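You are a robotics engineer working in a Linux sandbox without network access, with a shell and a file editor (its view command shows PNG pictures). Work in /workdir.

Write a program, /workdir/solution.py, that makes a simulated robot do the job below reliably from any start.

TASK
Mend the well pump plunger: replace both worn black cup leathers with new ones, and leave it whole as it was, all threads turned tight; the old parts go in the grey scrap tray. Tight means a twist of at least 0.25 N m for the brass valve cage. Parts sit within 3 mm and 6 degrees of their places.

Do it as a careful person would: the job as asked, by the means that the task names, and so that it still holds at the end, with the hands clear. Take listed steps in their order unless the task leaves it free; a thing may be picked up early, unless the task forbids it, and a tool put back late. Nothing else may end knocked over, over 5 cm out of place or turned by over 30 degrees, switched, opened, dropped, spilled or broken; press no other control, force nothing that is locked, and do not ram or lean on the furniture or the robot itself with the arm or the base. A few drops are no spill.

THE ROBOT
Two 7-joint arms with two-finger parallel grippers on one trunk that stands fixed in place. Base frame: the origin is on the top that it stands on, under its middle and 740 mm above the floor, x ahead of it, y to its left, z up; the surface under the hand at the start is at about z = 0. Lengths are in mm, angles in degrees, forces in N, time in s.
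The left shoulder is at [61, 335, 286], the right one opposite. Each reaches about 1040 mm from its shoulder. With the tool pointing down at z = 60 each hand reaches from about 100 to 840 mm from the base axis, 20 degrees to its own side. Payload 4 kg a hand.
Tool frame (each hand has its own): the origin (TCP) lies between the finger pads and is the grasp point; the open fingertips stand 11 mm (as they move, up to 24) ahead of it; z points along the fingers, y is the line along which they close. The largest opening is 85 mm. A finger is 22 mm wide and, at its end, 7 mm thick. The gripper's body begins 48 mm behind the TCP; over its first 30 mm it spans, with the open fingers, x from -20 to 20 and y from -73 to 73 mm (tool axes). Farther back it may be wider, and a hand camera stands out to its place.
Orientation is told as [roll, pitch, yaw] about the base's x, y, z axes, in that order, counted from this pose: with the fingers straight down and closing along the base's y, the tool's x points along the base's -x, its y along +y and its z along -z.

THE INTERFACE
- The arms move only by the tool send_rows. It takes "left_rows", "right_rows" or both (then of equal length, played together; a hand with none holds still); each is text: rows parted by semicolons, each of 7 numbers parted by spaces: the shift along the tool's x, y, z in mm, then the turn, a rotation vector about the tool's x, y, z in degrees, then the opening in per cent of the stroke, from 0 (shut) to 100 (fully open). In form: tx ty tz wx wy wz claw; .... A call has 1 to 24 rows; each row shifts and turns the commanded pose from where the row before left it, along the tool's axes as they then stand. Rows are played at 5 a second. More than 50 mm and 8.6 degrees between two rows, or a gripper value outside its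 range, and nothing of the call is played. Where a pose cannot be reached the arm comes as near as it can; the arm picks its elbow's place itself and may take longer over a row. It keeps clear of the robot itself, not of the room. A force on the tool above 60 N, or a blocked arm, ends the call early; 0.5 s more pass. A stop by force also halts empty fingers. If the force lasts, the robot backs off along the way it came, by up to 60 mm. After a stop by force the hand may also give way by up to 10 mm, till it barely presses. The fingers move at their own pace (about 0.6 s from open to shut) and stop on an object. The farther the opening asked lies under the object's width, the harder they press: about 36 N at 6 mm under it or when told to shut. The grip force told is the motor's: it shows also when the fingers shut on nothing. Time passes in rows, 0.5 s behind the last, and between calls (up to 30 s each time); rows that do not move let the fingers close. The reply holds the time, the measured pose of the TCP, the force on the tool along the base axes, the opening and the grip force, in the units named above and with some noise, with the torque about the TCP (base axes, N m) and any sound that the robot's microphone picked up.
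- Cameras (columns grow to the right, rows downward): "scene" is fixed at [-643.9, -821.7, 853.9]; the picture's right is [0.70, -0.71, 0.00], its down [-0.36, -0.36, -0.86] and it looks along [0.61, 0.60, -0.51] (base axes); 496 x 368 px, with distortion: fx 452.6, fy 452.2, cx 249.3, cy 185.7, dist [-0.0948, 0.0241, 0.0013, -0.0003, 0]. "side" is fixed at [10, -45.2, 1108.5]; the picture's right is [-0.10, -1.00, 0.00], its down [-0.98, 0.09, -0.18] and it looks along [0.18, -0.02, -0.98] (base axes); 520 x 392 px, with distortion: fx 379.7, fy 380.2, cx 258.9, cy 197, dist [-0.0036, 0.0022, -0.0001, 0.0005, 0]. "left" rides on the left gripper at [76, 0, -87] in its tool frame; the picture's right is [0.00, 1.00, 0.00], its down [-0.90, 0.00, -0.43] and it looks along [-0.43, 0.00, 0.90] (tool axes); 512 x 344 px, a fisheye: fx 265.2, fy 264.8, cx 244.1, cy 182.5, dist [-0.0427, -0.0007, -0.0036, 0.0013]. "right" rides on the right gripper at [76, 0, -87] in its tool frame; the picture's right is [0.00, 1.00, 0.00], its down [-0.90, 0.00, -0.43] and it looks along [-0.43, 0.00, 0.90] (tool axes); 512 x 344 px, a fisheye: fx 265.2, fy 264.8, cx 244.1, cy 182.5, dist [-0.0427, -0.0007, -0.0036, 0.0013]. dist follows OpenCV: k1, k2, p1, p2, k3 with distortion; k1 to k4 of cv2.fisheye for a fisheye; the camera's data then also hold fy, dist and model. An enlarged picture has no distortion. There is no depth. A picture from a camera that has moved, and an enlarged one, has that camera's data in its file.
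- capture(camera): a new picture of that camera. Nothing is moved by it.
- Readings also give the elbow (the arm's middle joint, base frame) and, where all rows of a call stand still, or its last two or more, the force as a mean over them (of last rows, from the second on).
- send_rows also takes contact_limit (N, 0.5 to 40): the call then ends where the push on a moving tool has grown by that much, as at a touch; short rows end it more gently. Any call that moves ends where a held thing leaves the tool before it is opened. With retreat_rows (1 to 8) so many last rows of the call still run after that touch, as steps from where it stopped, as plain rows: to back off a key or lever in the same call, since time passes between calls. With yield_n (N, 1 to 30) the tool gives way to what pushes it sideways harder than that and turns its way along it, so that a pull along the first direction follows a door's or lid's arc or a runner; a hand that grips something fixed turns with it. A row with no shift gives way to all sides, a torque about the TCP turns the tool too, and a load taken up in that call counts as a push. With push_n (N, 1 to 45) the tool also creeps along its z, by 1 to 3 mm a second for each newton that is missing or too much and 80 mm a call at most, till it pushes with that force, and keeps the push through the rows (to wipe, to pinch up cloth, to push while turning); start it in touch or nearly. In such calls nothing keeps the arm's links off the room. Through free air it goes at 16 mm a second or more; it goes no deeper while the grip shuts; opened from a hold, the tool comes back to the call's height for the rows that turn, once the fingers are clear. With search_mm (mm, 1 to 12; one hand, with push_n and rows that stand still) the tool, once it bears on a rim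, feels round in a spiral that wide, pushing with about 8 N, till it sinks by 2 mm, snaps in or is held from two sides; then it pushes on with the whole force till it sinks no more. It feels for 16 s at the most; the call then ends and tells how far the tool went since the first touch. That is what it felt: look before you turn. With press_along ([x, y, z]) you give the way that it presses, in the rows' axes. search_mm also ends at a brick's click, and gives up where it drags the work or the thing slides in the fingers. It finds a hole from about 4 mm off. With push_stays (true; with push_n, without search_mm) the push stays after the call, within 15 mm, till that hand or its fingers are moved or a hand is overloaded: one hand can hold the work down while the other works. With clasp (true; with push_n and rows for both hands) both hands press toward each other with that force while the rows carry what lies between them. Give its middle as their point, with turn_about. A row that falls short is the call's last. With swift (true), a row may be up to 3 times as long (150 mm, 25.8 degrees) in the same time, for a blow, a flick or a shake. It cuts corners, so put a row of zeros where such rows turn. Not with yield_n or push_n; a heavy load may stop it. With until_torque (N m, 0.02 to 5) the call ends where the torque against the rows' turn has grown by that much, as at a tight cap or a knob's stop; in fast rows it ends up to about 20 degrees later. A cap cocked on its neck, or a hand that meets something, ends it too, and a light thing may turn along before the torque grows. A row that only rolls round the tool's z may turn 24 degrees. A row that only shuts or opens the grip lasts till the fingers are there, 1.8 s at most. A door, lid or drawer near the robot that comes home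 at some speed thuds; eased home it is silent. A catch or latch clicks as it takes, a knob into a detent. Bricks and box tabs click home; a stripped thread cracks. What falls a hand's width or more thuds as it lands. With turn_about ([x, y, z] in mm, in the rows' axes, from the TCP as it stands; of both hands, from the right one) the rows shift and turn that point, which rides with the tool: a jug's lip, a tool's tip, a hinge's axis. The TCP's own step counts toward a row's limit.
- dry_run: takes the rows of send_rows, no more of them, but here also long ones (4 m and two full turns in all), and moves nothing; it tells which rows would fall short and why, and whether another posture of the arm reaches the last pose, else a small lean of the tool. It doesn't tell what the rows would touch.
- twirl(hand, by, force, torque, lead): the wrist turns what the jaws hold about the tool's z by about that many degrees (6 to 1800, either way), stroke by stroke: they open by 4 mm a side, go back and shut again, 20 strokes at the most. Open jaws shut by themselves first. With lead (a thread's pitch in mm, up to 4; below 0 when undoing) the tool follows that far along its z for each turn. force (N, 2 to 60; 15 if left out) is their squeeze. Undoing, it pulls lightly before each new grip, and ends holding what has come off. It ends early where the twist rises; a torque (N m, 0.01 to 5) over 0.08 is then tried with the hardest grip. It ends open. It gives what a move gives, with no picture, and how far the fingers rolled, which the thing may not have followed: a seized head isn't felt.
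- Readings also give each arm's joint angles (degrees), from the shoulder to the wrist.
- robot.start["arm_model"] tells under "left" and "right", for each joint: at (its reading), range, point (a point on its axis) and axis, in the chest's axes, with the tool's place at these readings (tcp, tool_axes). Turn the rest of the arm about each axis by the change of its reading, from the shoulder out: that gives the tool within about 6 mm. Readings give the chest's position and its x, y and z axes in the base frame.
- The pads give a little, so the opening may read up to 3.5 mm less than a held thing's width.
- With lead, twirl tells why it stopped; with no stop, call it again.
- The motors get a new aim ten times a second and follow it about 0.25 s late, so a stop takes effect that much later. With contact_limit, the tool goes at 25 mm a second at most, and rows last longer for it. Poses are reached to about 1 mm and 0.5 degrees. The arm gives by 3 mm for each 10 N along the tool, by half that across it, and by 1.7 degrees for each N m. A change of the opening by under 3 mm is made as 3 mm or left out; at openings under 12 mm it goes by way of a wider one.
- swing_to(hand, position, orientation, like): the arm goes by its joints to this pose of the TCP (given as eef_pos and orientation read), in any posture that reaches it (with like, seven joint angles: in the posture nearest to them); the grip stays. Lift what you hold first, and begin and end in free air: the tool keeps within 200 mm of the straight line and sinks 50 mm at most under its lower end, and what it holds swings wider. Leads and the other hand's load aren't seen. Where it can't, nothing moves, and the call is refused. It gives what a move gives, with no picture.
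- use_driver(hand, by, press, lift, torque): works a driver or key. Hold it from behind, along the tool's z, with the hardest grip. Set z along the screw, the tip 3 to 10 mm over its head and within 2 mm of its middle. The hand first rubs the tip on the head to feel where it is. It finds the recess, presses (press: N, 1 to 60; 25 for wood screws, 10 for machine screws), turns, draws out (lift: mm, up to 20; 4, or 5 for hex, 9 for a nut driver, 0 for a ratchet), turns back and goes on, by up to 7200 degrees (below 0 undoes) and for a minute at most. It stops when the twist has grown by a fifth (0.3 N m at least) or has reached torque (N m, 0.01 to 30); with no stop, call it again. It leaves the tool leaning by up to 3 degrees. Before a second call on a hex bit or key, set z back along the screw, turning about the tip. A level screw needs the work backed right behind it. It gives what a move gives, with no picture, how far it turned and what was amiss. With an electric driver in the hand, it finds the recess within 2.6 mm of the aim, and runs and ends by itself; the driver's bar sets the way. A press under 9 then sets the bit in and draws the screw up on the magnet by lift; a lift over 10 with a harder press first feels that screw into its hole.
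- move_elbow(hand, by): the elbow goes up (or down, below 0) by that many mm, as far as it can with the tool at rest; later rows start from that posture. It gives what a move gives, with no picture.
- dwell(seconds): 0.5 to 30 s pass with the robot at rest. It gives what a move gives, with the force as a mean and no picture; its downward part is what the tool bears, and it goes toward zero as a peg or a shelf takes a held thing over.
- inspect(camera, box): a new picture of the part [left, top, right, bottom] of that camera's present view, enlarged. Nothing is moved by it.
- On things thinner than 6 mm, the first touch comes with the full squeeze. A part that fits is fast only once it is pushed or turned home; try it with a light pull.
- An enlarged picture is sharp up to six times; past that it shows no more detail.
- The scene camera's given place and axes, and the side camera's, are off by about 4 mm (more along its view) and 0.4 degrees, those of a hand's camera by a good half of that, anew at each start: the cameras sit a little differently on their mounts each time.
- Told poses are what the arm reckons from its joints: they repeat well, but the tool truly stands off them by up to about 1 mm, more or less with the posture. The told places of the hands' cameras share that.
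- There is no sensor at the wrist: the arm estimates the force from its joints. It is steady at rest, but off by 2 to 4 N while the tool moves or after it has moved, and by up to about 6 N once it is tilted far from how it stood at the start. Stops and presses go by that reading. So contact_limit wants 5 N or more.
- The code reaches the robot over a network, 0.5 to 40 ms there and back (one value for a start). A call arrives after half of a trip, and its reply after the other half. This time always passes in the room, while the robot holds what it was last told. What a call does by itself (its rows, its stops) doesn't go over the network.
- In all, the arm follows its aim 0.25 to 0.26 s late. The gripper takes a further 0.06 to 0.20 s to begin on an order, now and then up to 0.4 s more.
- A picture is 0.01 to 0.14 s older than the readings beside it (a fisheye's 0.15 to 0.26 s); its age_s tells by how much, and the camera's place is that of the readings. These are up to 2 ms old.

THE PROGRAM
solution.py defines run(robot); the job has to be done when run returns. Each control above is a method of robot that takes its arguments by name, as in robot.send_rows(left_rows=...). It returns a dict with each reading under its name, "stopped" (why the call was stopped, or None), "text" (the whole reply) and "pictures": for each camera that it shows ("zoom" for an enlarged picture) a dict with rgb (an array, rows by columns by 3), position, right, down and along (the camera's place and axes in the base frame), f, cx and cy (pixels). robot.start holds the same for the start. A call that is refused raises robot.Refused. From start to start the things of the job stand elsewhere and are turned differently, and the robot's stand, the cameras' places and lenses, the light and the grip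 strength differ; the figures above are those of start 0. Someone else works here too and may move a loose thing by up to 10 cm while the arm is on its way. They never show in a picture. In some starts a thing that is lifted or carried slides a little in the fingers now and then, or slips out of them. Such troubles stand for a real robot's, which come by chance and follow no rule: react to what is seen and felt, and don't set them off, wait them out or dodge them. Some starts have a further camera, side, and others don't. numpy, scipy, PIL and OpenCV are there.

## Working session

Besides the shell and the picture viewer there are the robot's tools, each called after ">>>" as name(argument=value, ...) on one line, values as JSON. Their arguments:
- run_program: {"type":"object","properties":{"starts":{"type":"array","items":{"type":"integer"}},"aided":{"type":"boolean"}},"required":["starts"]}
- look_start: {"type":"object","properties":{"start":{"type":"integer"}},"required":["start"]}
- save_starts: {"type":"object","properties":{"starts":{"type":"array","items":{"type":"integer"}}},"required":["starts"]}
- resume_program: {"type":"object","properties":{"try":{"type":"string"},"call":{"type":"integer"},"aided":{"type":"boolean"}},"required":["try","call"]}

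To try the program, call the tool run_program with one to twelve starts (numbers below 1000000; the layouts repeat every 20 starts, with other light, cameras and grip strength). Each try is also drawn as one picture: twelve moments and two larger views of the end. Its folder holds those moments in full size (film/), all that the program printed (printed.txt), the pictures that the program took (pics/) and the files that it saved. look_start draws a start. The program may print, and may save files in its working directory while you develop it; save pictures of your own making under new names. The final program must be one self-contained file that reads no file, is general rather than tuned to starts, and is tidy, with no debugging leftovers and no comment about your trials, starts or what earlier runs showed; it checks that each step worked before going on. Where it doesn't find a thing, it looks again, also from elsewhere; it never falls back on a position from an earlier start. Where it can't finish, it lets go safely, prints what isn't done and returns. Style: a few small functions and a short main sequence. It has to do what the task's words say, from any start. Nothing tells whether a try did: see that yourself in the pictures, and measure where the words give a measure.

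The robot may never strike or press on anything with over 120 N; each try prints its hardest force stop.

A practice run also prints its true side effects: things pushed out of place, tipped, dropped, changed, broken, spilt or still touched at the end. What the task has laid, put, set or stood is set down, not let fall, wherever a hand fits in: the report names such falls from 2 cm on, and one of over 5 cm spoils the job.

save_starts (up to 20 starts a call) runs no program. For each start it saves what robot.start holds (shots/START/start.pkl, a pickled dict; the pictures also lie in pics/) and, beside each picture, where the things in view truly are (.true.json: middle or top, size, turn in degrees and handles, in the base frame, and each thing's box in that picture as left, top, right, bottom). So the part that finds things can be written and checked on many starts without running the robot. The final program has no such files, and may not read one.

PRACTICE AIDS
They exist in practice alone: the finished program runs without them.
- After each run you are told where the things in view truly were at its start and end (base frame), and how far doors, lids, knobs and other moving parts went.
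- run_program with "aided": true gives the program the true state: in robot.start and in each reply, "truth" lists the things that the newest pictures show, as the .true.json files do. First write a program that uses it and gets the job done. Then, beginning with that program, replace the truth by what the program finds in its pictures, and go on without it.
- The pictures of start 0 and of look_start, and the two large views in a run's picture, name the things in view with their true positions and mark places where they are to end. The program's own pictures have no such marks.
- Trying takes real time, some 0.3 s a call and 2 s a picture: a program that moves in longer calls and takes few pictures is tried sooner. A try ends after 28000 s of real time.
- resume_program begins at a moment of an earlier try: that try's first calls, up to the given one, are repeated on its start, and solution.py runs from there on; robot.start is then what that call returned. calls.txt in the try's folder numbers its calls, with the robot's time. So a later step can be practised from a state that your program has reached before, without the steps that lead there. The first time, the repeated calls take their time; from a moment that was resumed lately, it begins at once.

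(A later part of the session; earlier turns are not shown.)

```bash
cd /workdir && for f in dev/t3.py dev/t4.py dev/t5.py dev/t6.py dev/t7.py dev/exp10.py mont.py last.sh summ.py; do echo "#### $f"; cat $f; done; ls runs/009_start0 runs/009_start0/pics | head -60; head -c 2500 runs/009_start0/printed.txt
```

```text
#### dev/t3.py
from t_off import *
import pickle
cal=pickle.load(open('dev/cal.pkl','rb'))
def fixed(s,n,d='009'):
    p=[p for p in run_pics(f'runs/{d}_start{s}') if p['file'][-12:-9]==n][0]
    p['position']=p['position']+p['R']@cal[s,p['hand']][1]; return p
if __name__=='__main__':
  ims=[]
  for kind,items,circles in (('leather',[(0,'183'),(0,'238'),(7,'185'),(7,'239'),(7,'264'),(9,'183'),(9,'239')],[(25.6,17),(23.4,17),(11.5,4),(11.5,0),(19.5,4)]),
     ('spacer',[(0,'149'),(0,'213'),(7,'153'),(7,'212'),(9,'149'),(9,'212')],[(20.3,24),(12.7,24),(11.5,23)])):
    for s,n in items:
        p=fixed(s,n); g=p['p']+21*p['R'][:,2]
        at,R,sc=locate(p,SHAPES[kind],[*g[:2],0],(10,10,0,0),1.5,0.1)
        out=[]
        for r,z in circles:
            best=max(((locate(p,polygon(rr,z,60),at,(.8,.8,0,0),0.2,0.05),rr) for rr in np.arange(r-.9,r+.91,0.1)),key=lambda o:o[0][2])
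            out.append(f"r={best[1]:.1f} d={np.round(p['R'].T@(best[0][0]-at),1)[:2]} s={best[0][2]:.2f}")
        print(kind,s,n,np.round(at,1),round(sc,2),' | '.join(out))
        ims.append(show(p,[(SHAPES[kind],at,R)],0.75))
  sheet(ims,'pics/a.png',4)
#### dev/t4.py
from t3 import *
ims=[]
def inhand(p,kind,lean=0):
    R=p['R']; up=turn('z',0)
    R0=turn('z',np.degrees(np.arctan2(-R[0,1],R[1,1])))
    top=p['p']+(21*R[:,2]+15*UP if kind!='cage' else 6*R[:,2])
    if kind=='spacer': top=p['p']+13*R[:,2]
    t=time.time()
    at,A,sc=locate(p,SHAPES[kind],top,(9,1.6,9,45 if kind!='cage' else 20),1.5,0.1,R0,R,1)
    base=at-TALL[kind]*A[:,2]
    print(kind,p['file'][5:],'top in tool',np.round(R.T@(at-p['p']),2),'tilt',round(np.degrees(np.arccos(A[2,2])),1),'base',np.round(base,1),round(sc,2),round(time.time()-t,1))
    ims.append(show(p,[(SHAPES[kind],at,A)],0.6))
for s,n,k in [(0,'098','cage'),(0,'277','cage'),(7,'304','cage'),(0,'142','spacer'),(7,'224','spacer'),(0,'195','new'),(0,'250','new'),(7,'197','new'),(7,'275','new'),(9,'194','new')]:
    inhand(fixed(s,n),k)
L=[l for l in open('runs/010_start7/printed.txt') if re.match(r'[lr] (zoom) ',l)]
F=sorted(glob.glob('runs/010_start7/pics/*zoom.png'))
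for l,f in zip(L,F):
    w=float(re.search(r' w=([\d.]+)',l)[1]); g=float(re.search(r' g=([\d.]+)',l)[1])
    if g<5: continue
    pic=load(f); pic['file']=f
    pic['p']=np.array(eval(re.search(r'p=(\[.*?\])',l)[1])); pic['R']=turn('xyz',eval(re.search(r' o=(\[.*?\])',l)[1]))@DOWN
    pic['position']=pic['position']+pic['R']@cal[7,l[0]][1]
    inhand(pic,'cage' if w<30 else 'spacer' if w<44 else 'new')
sheet(ims,'pics/a.png',5)
#### dev/t5.py
from t_off import *
NAMES=dict(new='new tan cup leather',tray='grey scrap tray',plate='brass valve cage',cage='brass valve cage',leaflet='pump plunger leaflet')
def peaks(pic,kind,z,step,angles,n=4):
    xs,ys=np.arange(-20,760,step),np.arange(-560,561,step)
    places=np.stack(np.meshgrid(xs,ys,[z],indexing='ij'),-1).reshape(-1,3).astype(float)
    u,v=project(pic,places); H,W=pic['rgb'].shape[:2]
    places=places[(u>0)&(u<W)&(v>0)&(v<H)]
    field=edge_field(pic,max(0.7,0.5*step*pic['f']/450))
    T=np.array([scores(pic,field,SHAPES[kind],places,turn('z',a)) for a in angles]); best=T.max(0); out=[]
    for k in range(n):
        i=best.argmax()
        at,R,sc=locate(pic,SHAPES[kind],places[i],(step*1.1,step*1.1,0,0 if len(angles)==1 else angles[1]-angles[0]),step/2,0.6,turn('z',angles[T[:,i].argmax()]))
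        out.append((at,R,sc,best[i])); best[np.linalg.norm(places-places[i],axis=1)<40]=-9
    return out
if __name__=='__main__':
  ims=[]
  for s in (0,7,9,16):
    tr=truth(s)
    for f in ('009_right','027_left'):
        pic=load(f'runs/009_start{s}/pics/{f}.png'); items=[]
        for kind,z,step,angles in (('new',17,2.5,[0]),('cage',138,2.5,[0,20,40]),('plate',8,6,np.arange(0,180,7.5)),('tray',34,6,np.arange(0,180,6)),('leaflet',0,12,np.arange(-40,41,4))):
            t=time.time(); P=peaks(pic,kind,z,step,angles)
            T=np.array([x['centre'][:2] for x in tr.get(NAMES[kind],[dict(centre=(220,-200))])])
            print(s,f,kind,f'{time.time()-t:.1f}s',' | '.join(f"{sc:.2f}/{c:.2f} "+(f"OK{np.round(at[:2]-T[np.linalg.norm(T-at[:2],axis=1).argmin()]).astype(int)}" if np.linalg.norm(T-at[:2],axis=1).min()<35 else f"x{np.round(at[:2]).astype(int)}") for at,R,sc,c in P))
            items+=[(SHAPES[kind],at,R) for at,R,sc,c in P[:2 if kind=='new' else 1]]
        ims.append(show(pic,items,1.0))
  sheet(ims,'pics/a.png',3)
#### dev/t6.py
from t_off import *
XS,YS=np.arange(-60,700,4.),np.arange(-560,561,4.)
G=np.stack(np.meshgrid(XS,YS,[0.],indexing='ij'),-1)[:,:,0]
def chroma(rgb):
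    l=np.log(cv2.GaussianBlur(rgb.astype('f4'),(0,0),1.2)+2)
    return np.dstack([l[...,0]-l[...,1],l[...,1]-l[...,2],l[...,1]])
def rel(pic):
    top=sample(chroma(pic['rgb']),*project(pic,G))
    seen=top[...,2]>2.8
    core=seen&(G[...,0]>60)&(G[...,0]<400)
    ref=np.median(top[core],0)
    return top-ref,seen,ref
if __name__=='__main__':
  ims=[]
  files=[f'runs/009_start{s}/pics/{f}.png' for s in (0,7,9,16) for f in ('009_right','027_left')]+[glob.glob(f'shots/{s}/pics/*left.png')[0] for s in (0,1,2,3,4,5,8,11,12,13,17,19)]
  for f in files:
    pic=load(f); d,seen,ref=rel(pic); print(f,np.round(ref,2))
    bare=(abs(d[...,0])<0.075)&(abs(d[...,1])<0.11)&seen
    vis=np.clip(128+np.dstack([d[...,0]*600,d[...,1]*400,d[...,2]*0]),0,255).astype('u1')*seen[...,None]
    ims.append(np.hstack([vis,np.repeat(bare[...,None],3,2).astype('u1')*255])[::-1])
  sheet(ims,'pics/a.png',3)
#### dev/t7.py
from t3 import *
from t6 import chroma,rel
BODY=dict(new=polygon(19,-10,24)[0],old=polygon(19,-10,24)[0],spacer=polygon(16.5,0,24)[0],cage=polygon(9,0,24)[0],tray=outline([(-45,-70,-30),(45,-70,-30),(45,70,-30),(-45,70,-30)],6)[0],
  plate=outline([(-38,-62,0),(38,-62,0),(38,62,0),(-38,62,0)],6)[0],table=polygon(40,0,24)[0])
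rows=[]
for s in (0,7,9,16):
    P=run_pics(f'runs/009_start{s}'); tr=truth(s); c=np.array(tr['brass valve cage'][0]['centre'][:2])
    ref={h:rel([p for p in P if p['hand']==h][0])[2] for h in 'lr'}
    for p in P:
        p['position']=p['position']+p['R']@cal[s,p['hand']][1]
        ch=chroma(p['rgb'])-ref[p['hand']]
        cands=[('new',[*t['centre'][:2],17]) for t in tr['new tan cup leather']]+[('cage',[*c,138]),('plate',[*c,8]),('tray',[*(c+(10,-250)),34]),('old',[*c,93]),('old',[*c,65]),('spacer',[*c,76]),('new',[*c,65]),('new',[*c,93]),('old',[*(c+(10,-262)),21])]
        g=p['p']+21*p['R'][:,2]
        cands+=[(k,[*g[:2],TALL[k]]) for k in ('spacer','cage')]
        for k,at in cands:
            u,v=project(p,at+SHAPES[k][0]); H,W=p['rgb'].shape[:2]
            if np.mean((u>0)&(u<W)&(v>0)&(v<H))<0.9 or (np.array(at)-p['position'])@p['along']<50: continue
            z='zoom' in p['file']
            a,R,sc=locate(p,SHAPES[k],at,(4,4,1.6,30 if k=='cage' else 0),1.5,0.2 if z else 0.8)
            if sc<0.42: continue
            t=sample(ch,*project(p,a+BODY[k]))
            print(s,p['file'][-13:-4],f'{k:7s}',np.round(a).astype(int),round(sc,2),np.round(np.median(t,0),2),np.round(t.std(0),2),'pic70',round(np.percentile(ch[...,2],70),2))
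#### dev/exp10.py
def tests(j,h,kind,z):
    off=h.axes.T@(j.base-j.gp); R=h.axes
    for mode in ('plain','yield'):
        for d in ((1.5,0),(0,1.5),(2.5,0),(0,2.5),(-3.5,0),(0,-3.5),(5,0)):
            e=R@np.array([*d,0.])
            p=np.array([*j.c,112])-R@off+e
            h.go(p,R); h.settle()
            kw=dict(contact_limit=10) if mode=='plain' else dict(contact_limit=15,yield_n=3)
            low=max(z-3,72)
            try: h.go(p-(112-low)*UP,step=4,tag='insert',**kw)
            except j.robot.Refused as ex: print('REFUSED',ex); break
            print('   ==>',kind,mode,d,'bottom at',round((h.p+R@off)[2],1),'lateral',np.round(R.T@(h.p+R@off-np.array([*j.c,0])),1)[:2],'F',h.force)
            j.see(h.reply)
            h.go([*h.aim[:2],p[2]],R,step=10); j.see(h.reply)
            if h.opening<WIDTH[kind]-6: print('LOST'); return
        h.zoom(h.p+R@off+15*UP,45)
def run(robot):
    j=Job(robot); L,R=j.hands
    j.see(robot.capture(camera='side')); j.see(robot.capture(camera='scene'))
    j.c=np.array([210.,50]); j.active=L; L.claw=41.8
    L.aim=np.array([210.,50,137]); L.axes=attitude(78)
    j.base,j.gp,j.lean=np.array([210.,50,114]),np.array([210.,50,137.4]),0
    tests(j,L,'new',48)
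    j.on_stem(L,'new',48); j.release(L,'new',48)
    loose=lambda ts:min([t for t in ts if t['centre'][2]<40],key=lambda t:np.linalg.norm(np.array(t['centre'][:2])-j.c))
    for kind,z in (('spacer',52),('new',76),('cage',88)):
        j.see(robot.capture(camera='side'))
        h=j.pick(kind,j.hands if kind=='new' else [L],loose)
        if h is None: return
        if kind!='new':
            off=h.axes.T@(j.base-j.gp); A=attitude(h.yaw_for(j.c))
            h.go(np.array([*j.c,114])-A@off,A,step=25); j.gp=h.p; j.base=h.p+A@off
            tests(j,h,kind,z)
        if not j.on_stem(h,kind,z): return
        if kind!='cage': j.release(h,kind,z)
    j.screw(h)
    h.go([*j.c,144],step=10,contact_limit=10); h.grip(17)
    for i in range(25):
        h.roll(2,tag='strip'); h.read(robot.dwell(seconds=0.5),'dwell'); j.see(h.reply)
        if 'crack' in h.reply['text']: break
#### mont.py
import sys
from PIL import Image
def mont(files,out,cols=2,scale=1.0):
    ims=[Image.open(f).convert('RGB') for f in files]
    ims=[i.resize((int(i.width*scale),int(i.height*scale)),Image.LANCZOS) for i in ims]
    w=max(i.width for i in ims);h=max(i.height for i in ims)
    rows=(len(ims)+cols-1)//cols
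    m=Image.new('RGB',(cols*w,rows*h))
    for k,i in enumerate(ims): m.paste(i,((k%cols)*w,(k//cols)*h))
    m.save(out)
if __name__=='__main__':
    mont(sys.argv[4:],sys.argv[1],int(sys.argv[2]),float(sys.argv[3]))
#### last.sh
d=$(ls -d runs/* | tail -1); echo $d; cat $d/printed.txt | sed -e "s/\"[a-z]* joints allow a turn about the tool's z of: \[[-0-9., ]*\]\"//" | grep -v '^ *\[\]$' | grep -v '^zoom'
#### summ.py
import json,glob,pickle
for s in range(20):
    d=pickle.load(open(f'shots/{s}/start.pkl','rb'))
    things={}
    for f in glob.glob(f'shots/{s}/pics/*.true.json'):
        for t in json.load(open(f))['things']:
            things[(t['name'],tuple(t.get('centre',t.get('top'))))]=t
    print('---',s,list(d['pictures']),d['left_eef_pos'],d['right_eef_pos'],d['chest position'], d['pictures']['scene']['position'], d['pictures'].get('side',{}).get('position'))
    for k in sorted(things):
        t=things[k]; print('   ',k,t['size'],t['yaw'],t.get('tilt'),t.get('foot_top_z'))
runs/009_start0:
calls.txt
film
film.png
pics
printed.txt
solution.py

runs/009_start0/pics:
000_left.json
000_left.png
000_right.json
000_right.png
000_scene.json
000_scene.png
000_side.json
000_side.png
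009_right.json
009_right.png
013_zoom.json
013_zoom.png
017_zoom.json
017_zoom.png
020_zoom.json
020_zoom.png
027_left.json
027_left.png
030_zoom.json
030_zoom.png
034_zoom.json
034_zoom.png
037_zoom.json
037_zoom.png
098_zoom.json
098_zoom.png
105_zoom.json
105_zoom.png
110_zoom.json
110_zoom.png
120_left.json
120_left.png
128_left.json
128_left.png
131_zoom.json
131_zoom.png
142_zoom.json
142_zoom.png
149_zoom.json
149_zoom.png
153_zoom.json
153_zoom.png
163_left.json
163_left.png
170_left.json
170_left.png
180_right.json
180_right.png
183_zoom.json
183_zoom.png
195_zoom.json
l init     t=0.0 p=[359.2, 111.8, 357.2] o=[0.0, 0.0, 0.1] F=[0.0, 0.0, 0.0] M=[0.0, 0.0, 0.0] w=85.1 g=0.0 q=[15, 9, -25, 88, 4, 84, 140] 
r init     t=0.0 p=[456.2, -295.5, 344.4] o=[0.0, 0.0, 0.0] F=[0.0, 0.0, 0.0] M=[0.0, 0.0, 0.0] w=85.1 g=0.1 q=[-43, 28, -77, 85, 27, 88, 147] 
      TRUTH new tan cup leather [([100.0, 64.0, 9.0], -162.0, 0), ([396.0, 136.0, 9.0], 112.0, 0)]
      TRUTH bronze spacer [([210.0, -50.0, 64.0], -90.0, 0)]
      TRUTH brass valve cage [([210.0, -50.0, 109.0], -90.0, 0)]
      TRUTH worn black cup leather [([210.0, -50.0, 57.0], -90.0, 0), ([210.0, -50.0, 84.0], -90.0, 0)]
      TRUTH pump plunger leaflet [([561.0, 25.0, 133.0], -95.0, 0)]
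      TRUTH tallow crock [([600.0, -510.0, 36.0], -90.0, 0)]
      TRUTH grey scrap tray [([220.0, -300.0, 17.0], -90.0, 0)]
      TRUTH pump cylinder [([610.0, 400.0, 135.0], -90.0, 0)]
l go       t=0.8 p=[359.5, 111.5, 380.4] o=[-0.1, 0.0, 0.1] F=[-1.1, -0.6, -0.4] M=[0.07, -0.22, -0.15] w=85.1 g=0.1 q=[15, 9, -25, 84, 4, 88, 140] 
l swing    t=5.5 p=[300.1, 400.0, 500.1] o=[-0.2, -0.1, 136.1] F=[-1.9, 0.5, -0.3] M=[0.04, -0.34, -0.04] w=85.1 g=0.0 q=[-12, -6, 3, 77, 1, 110, 60] 
r go       t=6.4 p=[455.8, -295.8, 380.2] o=[0.0, -0.1, 0.0] F=[1.8, 0.1, -0.5] M=[-0.09, 0.35, -0.13] w=85.1 g=0.1 q=[-42, 27, -77, 79, 26, 94, 149] 
r swing    t=11.6 p=[299.8, -400.2, 500.5] o=[0.0, -0.1, -136.3] F=[1.7, 0.0, -1.5] M=[0.02, 0.4, -0.03] w=85.1 g=0.0 q=[-20, -6, -3, 76, 0, 110, 61] 
r swing    t=14.8 p=[269.7, -89.9, 399.8] o=[0.1, 10.1, -90.2] F=[1.2, -0.7, 0.2] M=[0.11, 0.26, 0.06] w=85.1 g=0.0 q=[38, -5, -3, 95, -8, 83, 49] 
r view     t=15.8 p=[270.0, -90.2, 400.0] o=[0.1, 10.1, -90.3] F=[1.4, -0.6, 0.3] M=[0.09, 0.29, 0.05] w=85.1 g=0.1 q=[38, -5, -3, 95, -8, 83, 49] 
r go       t=18.4 p=[209.6, -49.9, 199.8] o=[0.1, -0.2, -168.4] F=[2.2, -0.2, -0.2] M=[-0.02, 0.36, 0.02] w=85.1 g=0.0 q=[48, 10, -16, 118, 3, 53, -54] 
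r zoom     t=19.4 p=[210.0, -49.9, 200.4] o=[0.0, -0.2, -168.2] F=[2.2, 0.1, -0.2] M=[-0.12, 0.41, 0.02] w=85.1 g=0.0 q=[48, 10, -16, 118, 3, 53, -54] 
r go       t=24.5 p=[210.4, -50.0, 200.2] o=[0.2, -0.1, 11.9] F=[2.1, -0.5, 0.7] M=[0.03, 0.43, 0.04] w=85.1 g=0.1 q=[25, 14, -44, 117, 12, 53, 117] 
r zoom     t=25.5 p=[210.2, -49.9, 200.1] o=[0.2, 0.0, 11.8] F=[2.1, -0.7, 0.9] M=[0.07, 0.43, 0.05] w=85.1 g=0.0 q=[25, 14, -44, 117, 12, 53, 117] 
r go       t=28.3 p=[210.4, -50.1, 199.9] o=[0.0, 0.1, -78.2] F=[1.7, 0.5, -0.8] M=[-0.05, 0.28, 0.07] w=85.1 g=0.0 q=[38, 11, -27
```

View /workdir/start0/pics/000_scene.png

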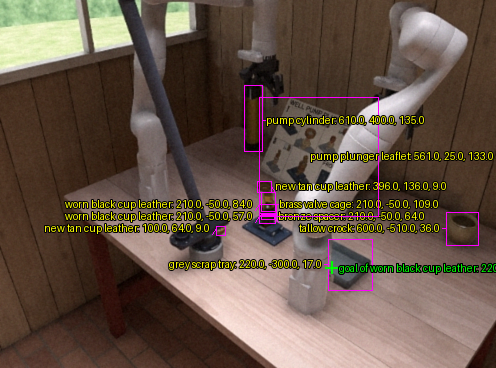

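View /workdir/start0/pics/000_side.png

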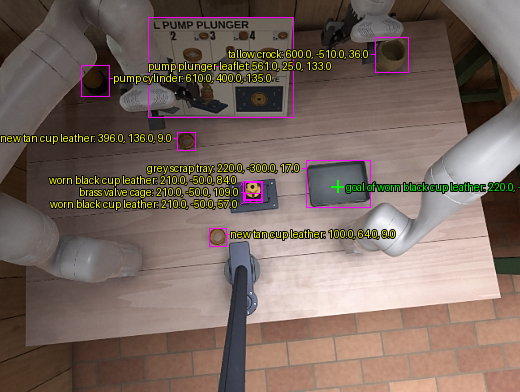

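```bash
cd /workdir && python3 mont.py pics/a.png 2 1.3 runs/009_start0/pics/009_right.png runs/009_start0/pics/027_left.png runs/009_start7/pics/009_right.png runs/009_start7/pics/027_left.png && python3 mont.py pics/b.png 5 0.55 $(ls runs/009_start0/pics/*zoom.png | sed -n '6,25p') && python3 summ.py | grep -E -- '---|new tan|leaflet|tray|cage' | cut -c1-150
```

```text
--- 0 ['scene', 'right', 'left', 'side'] [359.2, 111.8, 357.2] [456.2, -295.5, 344.4] [-0.1, 0.1, 285.7] [-643.9 -821.7  853.9] [  10.   -45.2 1108.5]
    ('brass valve cage', (210.0, -50.0, 109.0)) [41.0, 40.0, 58.0] -90.0 0 [80.0, 138.0]
    ('grey scrap tray', (220.0, -300.0, 17.0)) [170.0, 120.0, 34.0] -90.0 0 [0.0, 34.0]
    ('new tan cup leather', (100.0, 64.0, 9.0)) [51.0, 48.0, 17.0] -162.0 0 [0.0, 17.0]
    ('new tan cup leather', (396.0, 136.0, 9.0)) [51.0, 48.0, 17.0] 112.0 0 [0.0, 17.0]
    ('pump plunger leaflet', (561.0, 25.0, 133.0)) [420.0, 193.0, 265.0] -95.0 0 [0.0, 265.0]
--- 1 ['scene', 'right', 'left', 'side'] [297.5, 230.9, 417.5] [374.3, -39.0, 349.7] [0.0, -0.1, 285.8] [100.6 756.2 696.3] [ -34.2    6.6 1065.2]
    ('brass valve cage', (210.0, 50.0, 109.0)) [41.0, 40.0, 58.0] -90.0 0 [80.0, 138.0]
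    ('grey scrap tray', (220.0, -200.0, 17.0)) [170.0, 120.0, 34.0] -90.0 0 [0.0, 34.0]
    ('new tan cup leather', (303.0, 208.0, 9.0)) [51.0, 48.0, 17.0] 93.0 0 [0.0, 17.0]
    ('new tan cup leather', (382.0, 303.0, 9.0)) [51.0, 48.0, 17.0] -177.0 0 [0.0, 17.0]
    ('pump plunger leaflet', (554.0, 176.0, 133.0)) [420.0, 193.0, 265.0] -93.0 0 [0.0, 265.0]
--- 2 ['scene', 'right', 'left', 'side'] [394.0, 235.8, 349.2] [439.3, -135.2, 327.1] [-0.1, 0.1, 285.7] [-618.  -481.8 1064.8] [-129.3   46.9 1078.5]
    ('brass valve cage', (260.0, 50.0, 109.0)) [41.0, 40.0, 58.0] -90.0 0 [80.0, 138.0]
    ('grey scrap tray', (270.0, -200.0, 17.0)) [170.0, 120.0, 34.0] -90.0 0 [0.0, 34.0]
    ('new tan cup leather', (110.0, 65.0, 9.0)) [51.0, 48.0, 17.0] 27.0 0 [0.0, 17.0]
    ('new tan cup leather', (272.0, 188.0, 9.0)) [51.0, 48.0, 17.0] 3.0 0 [0.0, 17.0]
    ('pump plunger leaflet', (543.0, 147.0, 133.0)) [420.0, 193.0, 265.0] -105.0 0 [0.0, 265.0]
--- 3 ['scene', 'right', 'left', 'side'] [409.2, 209.4, 331.2] [364.0, -93.6, 396.6] [0.0, -0.0, 285.8] [190.2 742.4 635.3] [-545.8 -877.9  683.3]
    ('brass valve cage', (210.0, 0.0, 109.0)) [41.0, 40.0, 58.0] -90.0 0 [80.0, 138.0]
    ('grey scrap tray', (220.0, -250.0, 17.0)) [170.0, 120.0, 34.0] -90.0 0 [0.0, 34.0]
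    ('new tan cup leather', (142.0, 103.0, 9.0)) [51.0, 48.0, 17.0] -23.0 0 [0.0, 17.0]
    ('new tan cup leather', (190.0, 284.0, 9.0)) [51.0, 48.0, 17.0] 123.0 0 [0.0, 17.0]
    ('pump plunger leaflet', (497.0, 118.0, 133.0)) [420.0, 193.0, 265.0] -90.0 0 [0.0, 265.0]
--- 4 ['scene', 'right', 'left', 'side'] [344.3, 304.3, 393.3] [371.7, -58.9, 342.7] [-0.1, 0.0, 285.8] [-242.4  512.6  838.5] [  27.8 -113.1 1082.1]
    ('brass valve cage', (210.0, 0.0, 109.0)) [41.0, 40.0, 58.0] -90.0 0 [80.0, 138.0]
    ('grey scrap tray', (220.0, -250.0, 17.0)) [170.0, 120.0, 34.0] -90.0 0 [0.0, 34.0]
    ('new tan cup leather', (162.0, 219.0, 9.0)) [51.0, 48.0, 17.0] 127.0 0 [0.0, 17.0]
    ('new tan cup leather', (284.0, 335.0, 9.0)) [51.0, 48.0, 17.0] 140.0 0 [0.0, 17.0]
    ('pump plunger leaflet', (472.0, -95.0, 133.0)) [420.0, 193.0, 265.0] -91.0 0 [0.0, 265.0]
--- 5 ['scene', 'right', 'left', 'side'] [367.3, 82.0, 365.4] [382.9, -254.8, 333.1] [-0.0, -0.1, 285.7] [-403.   592.2 1038.4] [-128.4 -191.6 1018.8]
    ('brass valve cage', (310.0, -50.0, 109.0)) [41.0, 40.0, 58.0] -90.0 0 [80.0, 138.0]
    ('grey scrap tray', (320.0, -300.0, 17.0)) [170.0, 120.0, 34.0] -90.0 0 [0.0, 34.0]
    ('new tan cup leather', (140.0, 178.0, 9.0)) [51.0, 48.0, 17.0] 27.0 0 [0.0, 17.0]
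    ('new tan cup leather', (279.0, 109.0, 9.0)) [51.0, 48.0, 17.0] 3.0 0 [0.0, 17.0]
    ('pump plunger leaflet', (571.0, -161.0, 133.0)) [420.0, 193.0, 265.0] -83.0 0 [0.0, 265.0]
--- 6 ['scene', 'right', 'left', 'side'] [541.6, 44.7, 345.6] [370.4, -273.4, 392.7] [0.0, -0.0, 285.9] [-398.6  623.6  931. ] [ -16.4 -217.2 1030.8]
    ('brass valve cage', (210.0, -50.0, 109.0)) [41.0, 40.0, 58.0] -90.0 0 [80.0, 138.0]
    ('grey scrap tray', (220.0, -300.0, 17.0)) [170.0, 120.0, 34.0] -90.0 0 [0.0, 34.0]
    ('new tan cup leather', (118.0, 66.0, 9.0)) [51.0, 48.0, 17.0] -47.0 0 [0.0, 17.0]
    ('new tan cup leather', (236.0, 105.0, 9.0)) [51.0, 48.0, 17.0] 5.0 0 [0.0, 17.0]
    ('pump plunger leaflet', (526.0, -34.0, 133.0)) [420.0, 193.0, 265.0] -90.0 0 [0.0, 265.0]
--- 7 ['scene', 'right', 'left', 'side'] [377.4, 262.8, 346.4] [374.3, -37.9, 293.1] [0.0, -0.1, 285.8] [-126.   460.6  888.2] [ 310.3   74.5 1062.7]
    ('brass valve cage', (210.0, 50.0, 109.0)) [41.0, 40.0, 58.0] -90.0 0 [80.0, 138.0]
    ('grey scrap tray', (220.0, -200.0, 17.0)) [170.0, 120.0, 34.0] -90.0 0 [0.0, 34.0]
    ('new tan cup leather', (67.0, 218.0, 9.0)) [51.0, 48.0, 17.0] 104.0 0 [0.0, 17.0]
    ('new tan cup leather', (299.0, 141.0, 9.0)) [51.0, 48.0, 17.0] 88.0 0 [0.0, 17.0]
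    ('pump plunger leaflet', (570.0, -48.0, 133.0)) [420.0, 193.0, 265.0] -94.0 0 [0.0, 265.0]
--- 8 ['scene', 'right', 'left', 'side'] [384.0, 251.6, 332.4] [367.1, -81.8, 333.7] [0.1, -0.1, 285.8] [294.  681.6 733.8] [-105.2   13.  1353. ]
    ('brass valve cage', (260.0, 50.0, 109.0)) [41.0, 40.0, 58.0] -90.0 0 [80.0, 138.0]
    ('grey scrap tray', (270.0, -200.0, 17.0)) [170.0, 120.0, 34.0] -90.0 0 [0.0, 34.0]
    ('new tan cup leather', (278.0, 303.0, 9.0)) [51.0, 48.0, 17.0] -69.0 0 [0.0, 17.0]
    ('new tan cup leather', (439.0, 181.0, 9.0)) [51.0, 48.0, 17.0] 87.0 0 [0.0, 17.0]
    ('pump plunger leaflet', (544.0, -82.0, 133.0)) [420.0, 193.0, 265.0] -89.0 0 [0.0, 265.0]
--- 9 ['scene', 'right', 'left', 'side'] [424.5, 339.0, 384.0] [374.8, -34.6, 404.7] [0.1, -0.1, 285.8] [ 384.8 -590.5  800.1] [ -74.2 -209.8 1029.6]
    ('brass valve cage', (210.0, 50.0, 109.0)) [41.0, 40.0, 58.0] -90.0 0 [80.0, 138.0]
    ('new tan cup leather', (101.0, 115.0, 9.0)) [51.0, 48.0, 17.0] 85.0 0 [0.0, 17.0]
    ('new tan cup leather', (181.0, 324.0, 9.0)) [51.0, 48.0, 17.0] 49.0 0 [0.0, 17.0]
    ('pump plunger leaflet', (577.0, 167.0, 133.0)) [420.0, 193.0, 265.0] -85.0 0 [0.0, 265.0]
--- 10 ['scene', 'right', 'left', 'side'] [457.2, 45.0, 404.6] [466.4, -409.2, 363.1] [0.1, 0.0, 285.8] [ 292.9 -786.5  774.7] [ -63.2  -49.2 1047.2]
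    ('brass valve cage', (210.0, -50.0, 109.0)) [41.0, 40.0, 58.0] -90.0 0 [80.0, 138.0]
    ('grey scrap tray', (220.0, -300.0, 17.0)) [170.0, 120.0, 34.0] -90.0 0 [0.0, 34.0]
    ('new tan cup leather', (122.0, -14.0, 9.0)) [51.0, 48.0, 17.0] -125.0 0 [0.0, 17.0]
    ('new tan cup leather', (174.0, 129.0, 9.0)) [51.0, 48.0, 17.0] 166.0 0 [0.0, 17.0]
    ('pump plunger leaflet', (540.0, 54.0, 133.0)) [420.0, 193.0, 265.0] -70.0 0 [0.0, 265.0]
--- 11 ['scene', 'right', 'left', 'side'] [409.9, 357.4, 401.9] [376.2, -10.2, 313.2] [0.1, 0.1, 285.8] [ 200.8 -847.2  950. ] [ -3.1 194.2 992.5]
    ('brass valve cage', (310.0, 100.0, 109.0)) [41.0, 40.0, 58.0] -90.0 0 [80.0, 138.0]
    ('grey scrap tray', (320.0, -150.0, 17.0)) [170.0, 120.0, 34.0] -90.0 0 [0.0, 34.0]
    ('new tan cup leather', (282.0, 240.0, 9.0)) [51.0, 48.0, 17.0] 104.0 0 [0.0, 17.0]
    ('new tan cup leather', (391.0, 365.0, 9.0)) [51.0, 48.0, 17.0] -123.0 0 [0.0, 17.0]
    ('pump plunger leaflet', (624.0, 183.0, 133.0)) [420.0, 193.0, 265.0] -77.0 0 [0.0, 265.0]
--- 12 ['scene', 'right', 'left', 'side'] [321.0, 196.1, 402.6] [364.9, -91.6, 386.4] [-0.1, 0.1, 285.9] [ 45.3 767.7 679.9] [ -30.6  -35.5 1051.6]
    ('brass valve cage', (310.0, 0.0, 109.0)) [41.0, 40.0, 58.0] -90.0 0 [80.0, 138.0]
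    ('grey scrap tray', (320.0, -250.0, 17.0)) [170.0, 120.0, 34.0] -90.0 0 [0.0, 34.0]
    ('new tan cup leather', (213.0, -25.0, 9.0)) [51.0, 48.0, 17.0] 31.0 0 [0.0, 17.0]
    ('new tan cup leather', (371.0, 379.0, 9.0)) [51.0, 48.0, 17.0] 47.0 0 [0.0, 17.0]
    ('pump plunger leaflet', (666.0, -93.0, 133.0)) [420.0, 193.0, 265.0] -98.0 0 [0.0, 265.0]
--- 13 ['scene', 'right', 'left', 'side'] [461.1, 287.9, 349.2] [445.7, -113.2, 314.8] [-0.0, -0.0, 285.8] [ 359.5 -749.3  685.1] [-189.5 -123.6 1384.
    ('brass valve cage', (260.0, 0.0, 109.0)) [41.0, 40.0, 58.0] -90.0 0 [80.0, 138.0]
    ('grey scrap tray', (270.0, -250.0, 17.0)) [170.0, 120.0, 34.0] -90.0 0 [0.0, 34.0]
    ('new tan cup leather', (169.0, 246.0, 9.0)) [51.0, 48.0, 17.0] 72.0 0 [0.0, 17.0]
    ('new tan cup leather', (310.0, 138.0, 9.0)) [51.0, 48.0, 17.0] -146.0 0 [0.0, 17.0]
    ('pump plunger leaflet', (515.0, -117.0, 133.0)) [420.0, 193.0, 265.0] -85.0 0 [0.0, 265.0]
--- 14 ['scene', 'right', 'left', 'side'] [405.0, 478.8, 388.0] [375.8, -16.0, 341.4] [-0.0, -0.2, 285.8] [-412.4 -668.2 1073.8] [-152.5   -8.6 1091.2
    ('brass valve cage', (160.0, 50.0, 109.0)) [41.0, 40.0, 58.0] -90.0 0 [80.0, 138.0]
    ('grey scrap tray', (170.0, -200.0, 17.0)) [170.0, 120.0, 34.0] -90.0 0 [0.0, 34.0]
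    ('new tan cup leather', (198.0, 181.0, 9.0)) [51.0, 48.0, 17.0] -91.0 0 [0.0, 17.0]
    ('new tan cup leather', (249.0, 300.0, 9.0)) [51.0, 48.0, 17.0] -97.0 0 [0.0, 17.0]
    ('pump plunger leaflet', (483.0, 122.0, 133.0)) [420.0, 193.0, 265.0] -97.0 0 [0.0, 265.0]
--- 15 ['scene', 'right', 'left', 'side'] [474.2, 524.8, 349.3] [456.7, -55.3, 376.9] [0.2, 0.0, 285.8] [-116.4 -460.8  997.8] [-307.5  133.8 1500.3]
    ('brass valve cage', (160.0, 50.0, 109.0)) [41.0, 40.0, 58.0] -90.0 0 [80.0, 138.0]
    ('new tan cup leather', (8.0, 109.0, 9.0)) [51.0, 48.0, 17.0] 62.0 0 [0.0, 17.0]
    ('new tan cup leather', (183.0, 257.0, 9.0)) [51.0, 48.0, 17.0] -108.0 0 [0.0, 17.0]
    ('pump plunger leaflet', (480.0, 82.0, 133.0)) [420.0, 193.0, 265.0] -75.0 0 [0.0, 265.0]
--- 16 ['scene', 'right', 'left', 'side'] [368.2, 74.7, 368.0] [342.5, -307.1, 353.6] [0.1, 0.1, 285.8] [-174.   411.4  683.3] [ -44.9 -227.2  993. ]
    ('brass valve cage', (310.0, -100.0, 109.0)) [41.0, 40.0, 58.0] -90.0 0 [80.0, 138.0]
    ('grey scrap tray', (320.0, -350.0, 17.0)) [170.0, 120.0, 34.0] -90.0 0 [0.0, 34.0]
    ('new tan cup leather', (276.0, 34.0, 9.0)) [51.0, 48.0, 17.0] -126.0 0 [0.0, 17.0]
    ('new tan cup leather', (312.0, 127.0, 9.0)) [51.0, 48.0, 17.0] -40.0 0 [0.0, 17.0]
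    ('pump plunger leaflet', (571.0, -14.0, 133.0)) [420.0, 193.0, 265.0] -86.0 0 [0.0, 265.0]
--- 17 ['scene', 'right', 'left', 'side'] [367.1, 275.4, 382.8] [368.2, -76.8, 335.1] [0.1, -0.1, 285.8] [173.4 705.7 753.9] [ 187.4   -5.  1066.3]
    ('brass valve cage', (310.0, 50.0, 109.0)) [41.0, 40.0, 58.0] -90.0 0 [80.0, 138.0]
    ('grey scrap tray', (320.0, -200.0, 17.0)) [170.0, 120.0, 34.0] -90.0 0 [0.0, 34.0]
    ('new tan cup leather', (263.0, 223.0, 9.0)) [51.0, 48.0, 17.0] -56.0 0 [0.0, 17.0]
    ('new tan cup leather', (419.0, 353.0, 9.0)) [51.0, 48.0, 17.0] -180.0 0 [0.0, 17.0]
    ('pump plunger leaflet', (628.0, 96.0, 133.0)) [420.0, 193.0, 265.0] -96.0 0 [0.0, 265.0]
--- 18 ['scene', 'right', 'left', 'side'] [404.0, 420.3, 341.9] [459.0, 18.5, 367.0] [0.1, 0.1, 285.8] [-428.2 -815.5  838.3] [  13.1  -39.6 1083.5]
    ('brass valve cage', (160.0, 50.0, 109.0)) [41.0, 40.0, 58.0] -90.0 0 [80.0, 138.0]
    ('new tan cup leather', (135.0, 160.0, 9.0)) [51.0, 48.0, 17.0] -172.0 0 [0.0, 17.0]
    ('new tan cup leather', (180.0, 275.0, 9.0)) [51.0, 48.0, 17.0] -43.0 0 [0.0, 17.0]
    ('pump plunger leaflet', (530.0, 7.0, 133.0)) [420.0, 193.0, 265.0] -81.0 0 [0.0, 265.0]
--- 19 ['scene', 'right', 'left', 'side'] [341.2, 158.5, 418.5] [412.9, -203.9, 347.9] [-0.1, -0.0, 285.9] [-188.   290.2  815.7] [ 167.9 -158.2 1027.
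    ('brass valve cage', (310.0, 0.0, 109.0)) [41.0, 40.0, 58.0] -90.0 0 [80.0, 138.0]
    ('grey scrap tray', (320.0, -250.0, 17.0)) [170.0, 120.0, 34.0] -90.0 0 [0.0, 34.0]
    ('new tan cup leather', (201.0, -34.0, 9.0)) [51.0, 48.0, 17.0] 7.0 0 [0.0, 17.0]
    ('new tan cup leather', (222.0, 210.0, 9.0)) [51.0, 48.0, 17.0] -10.0 0 [0.0, 17.0]
    ('pump plunger leaflet', (633.0, 68.0, 133.0)) [420.0, 193.0, 265.0] -75.0 0 [0.0, 265.0]
```

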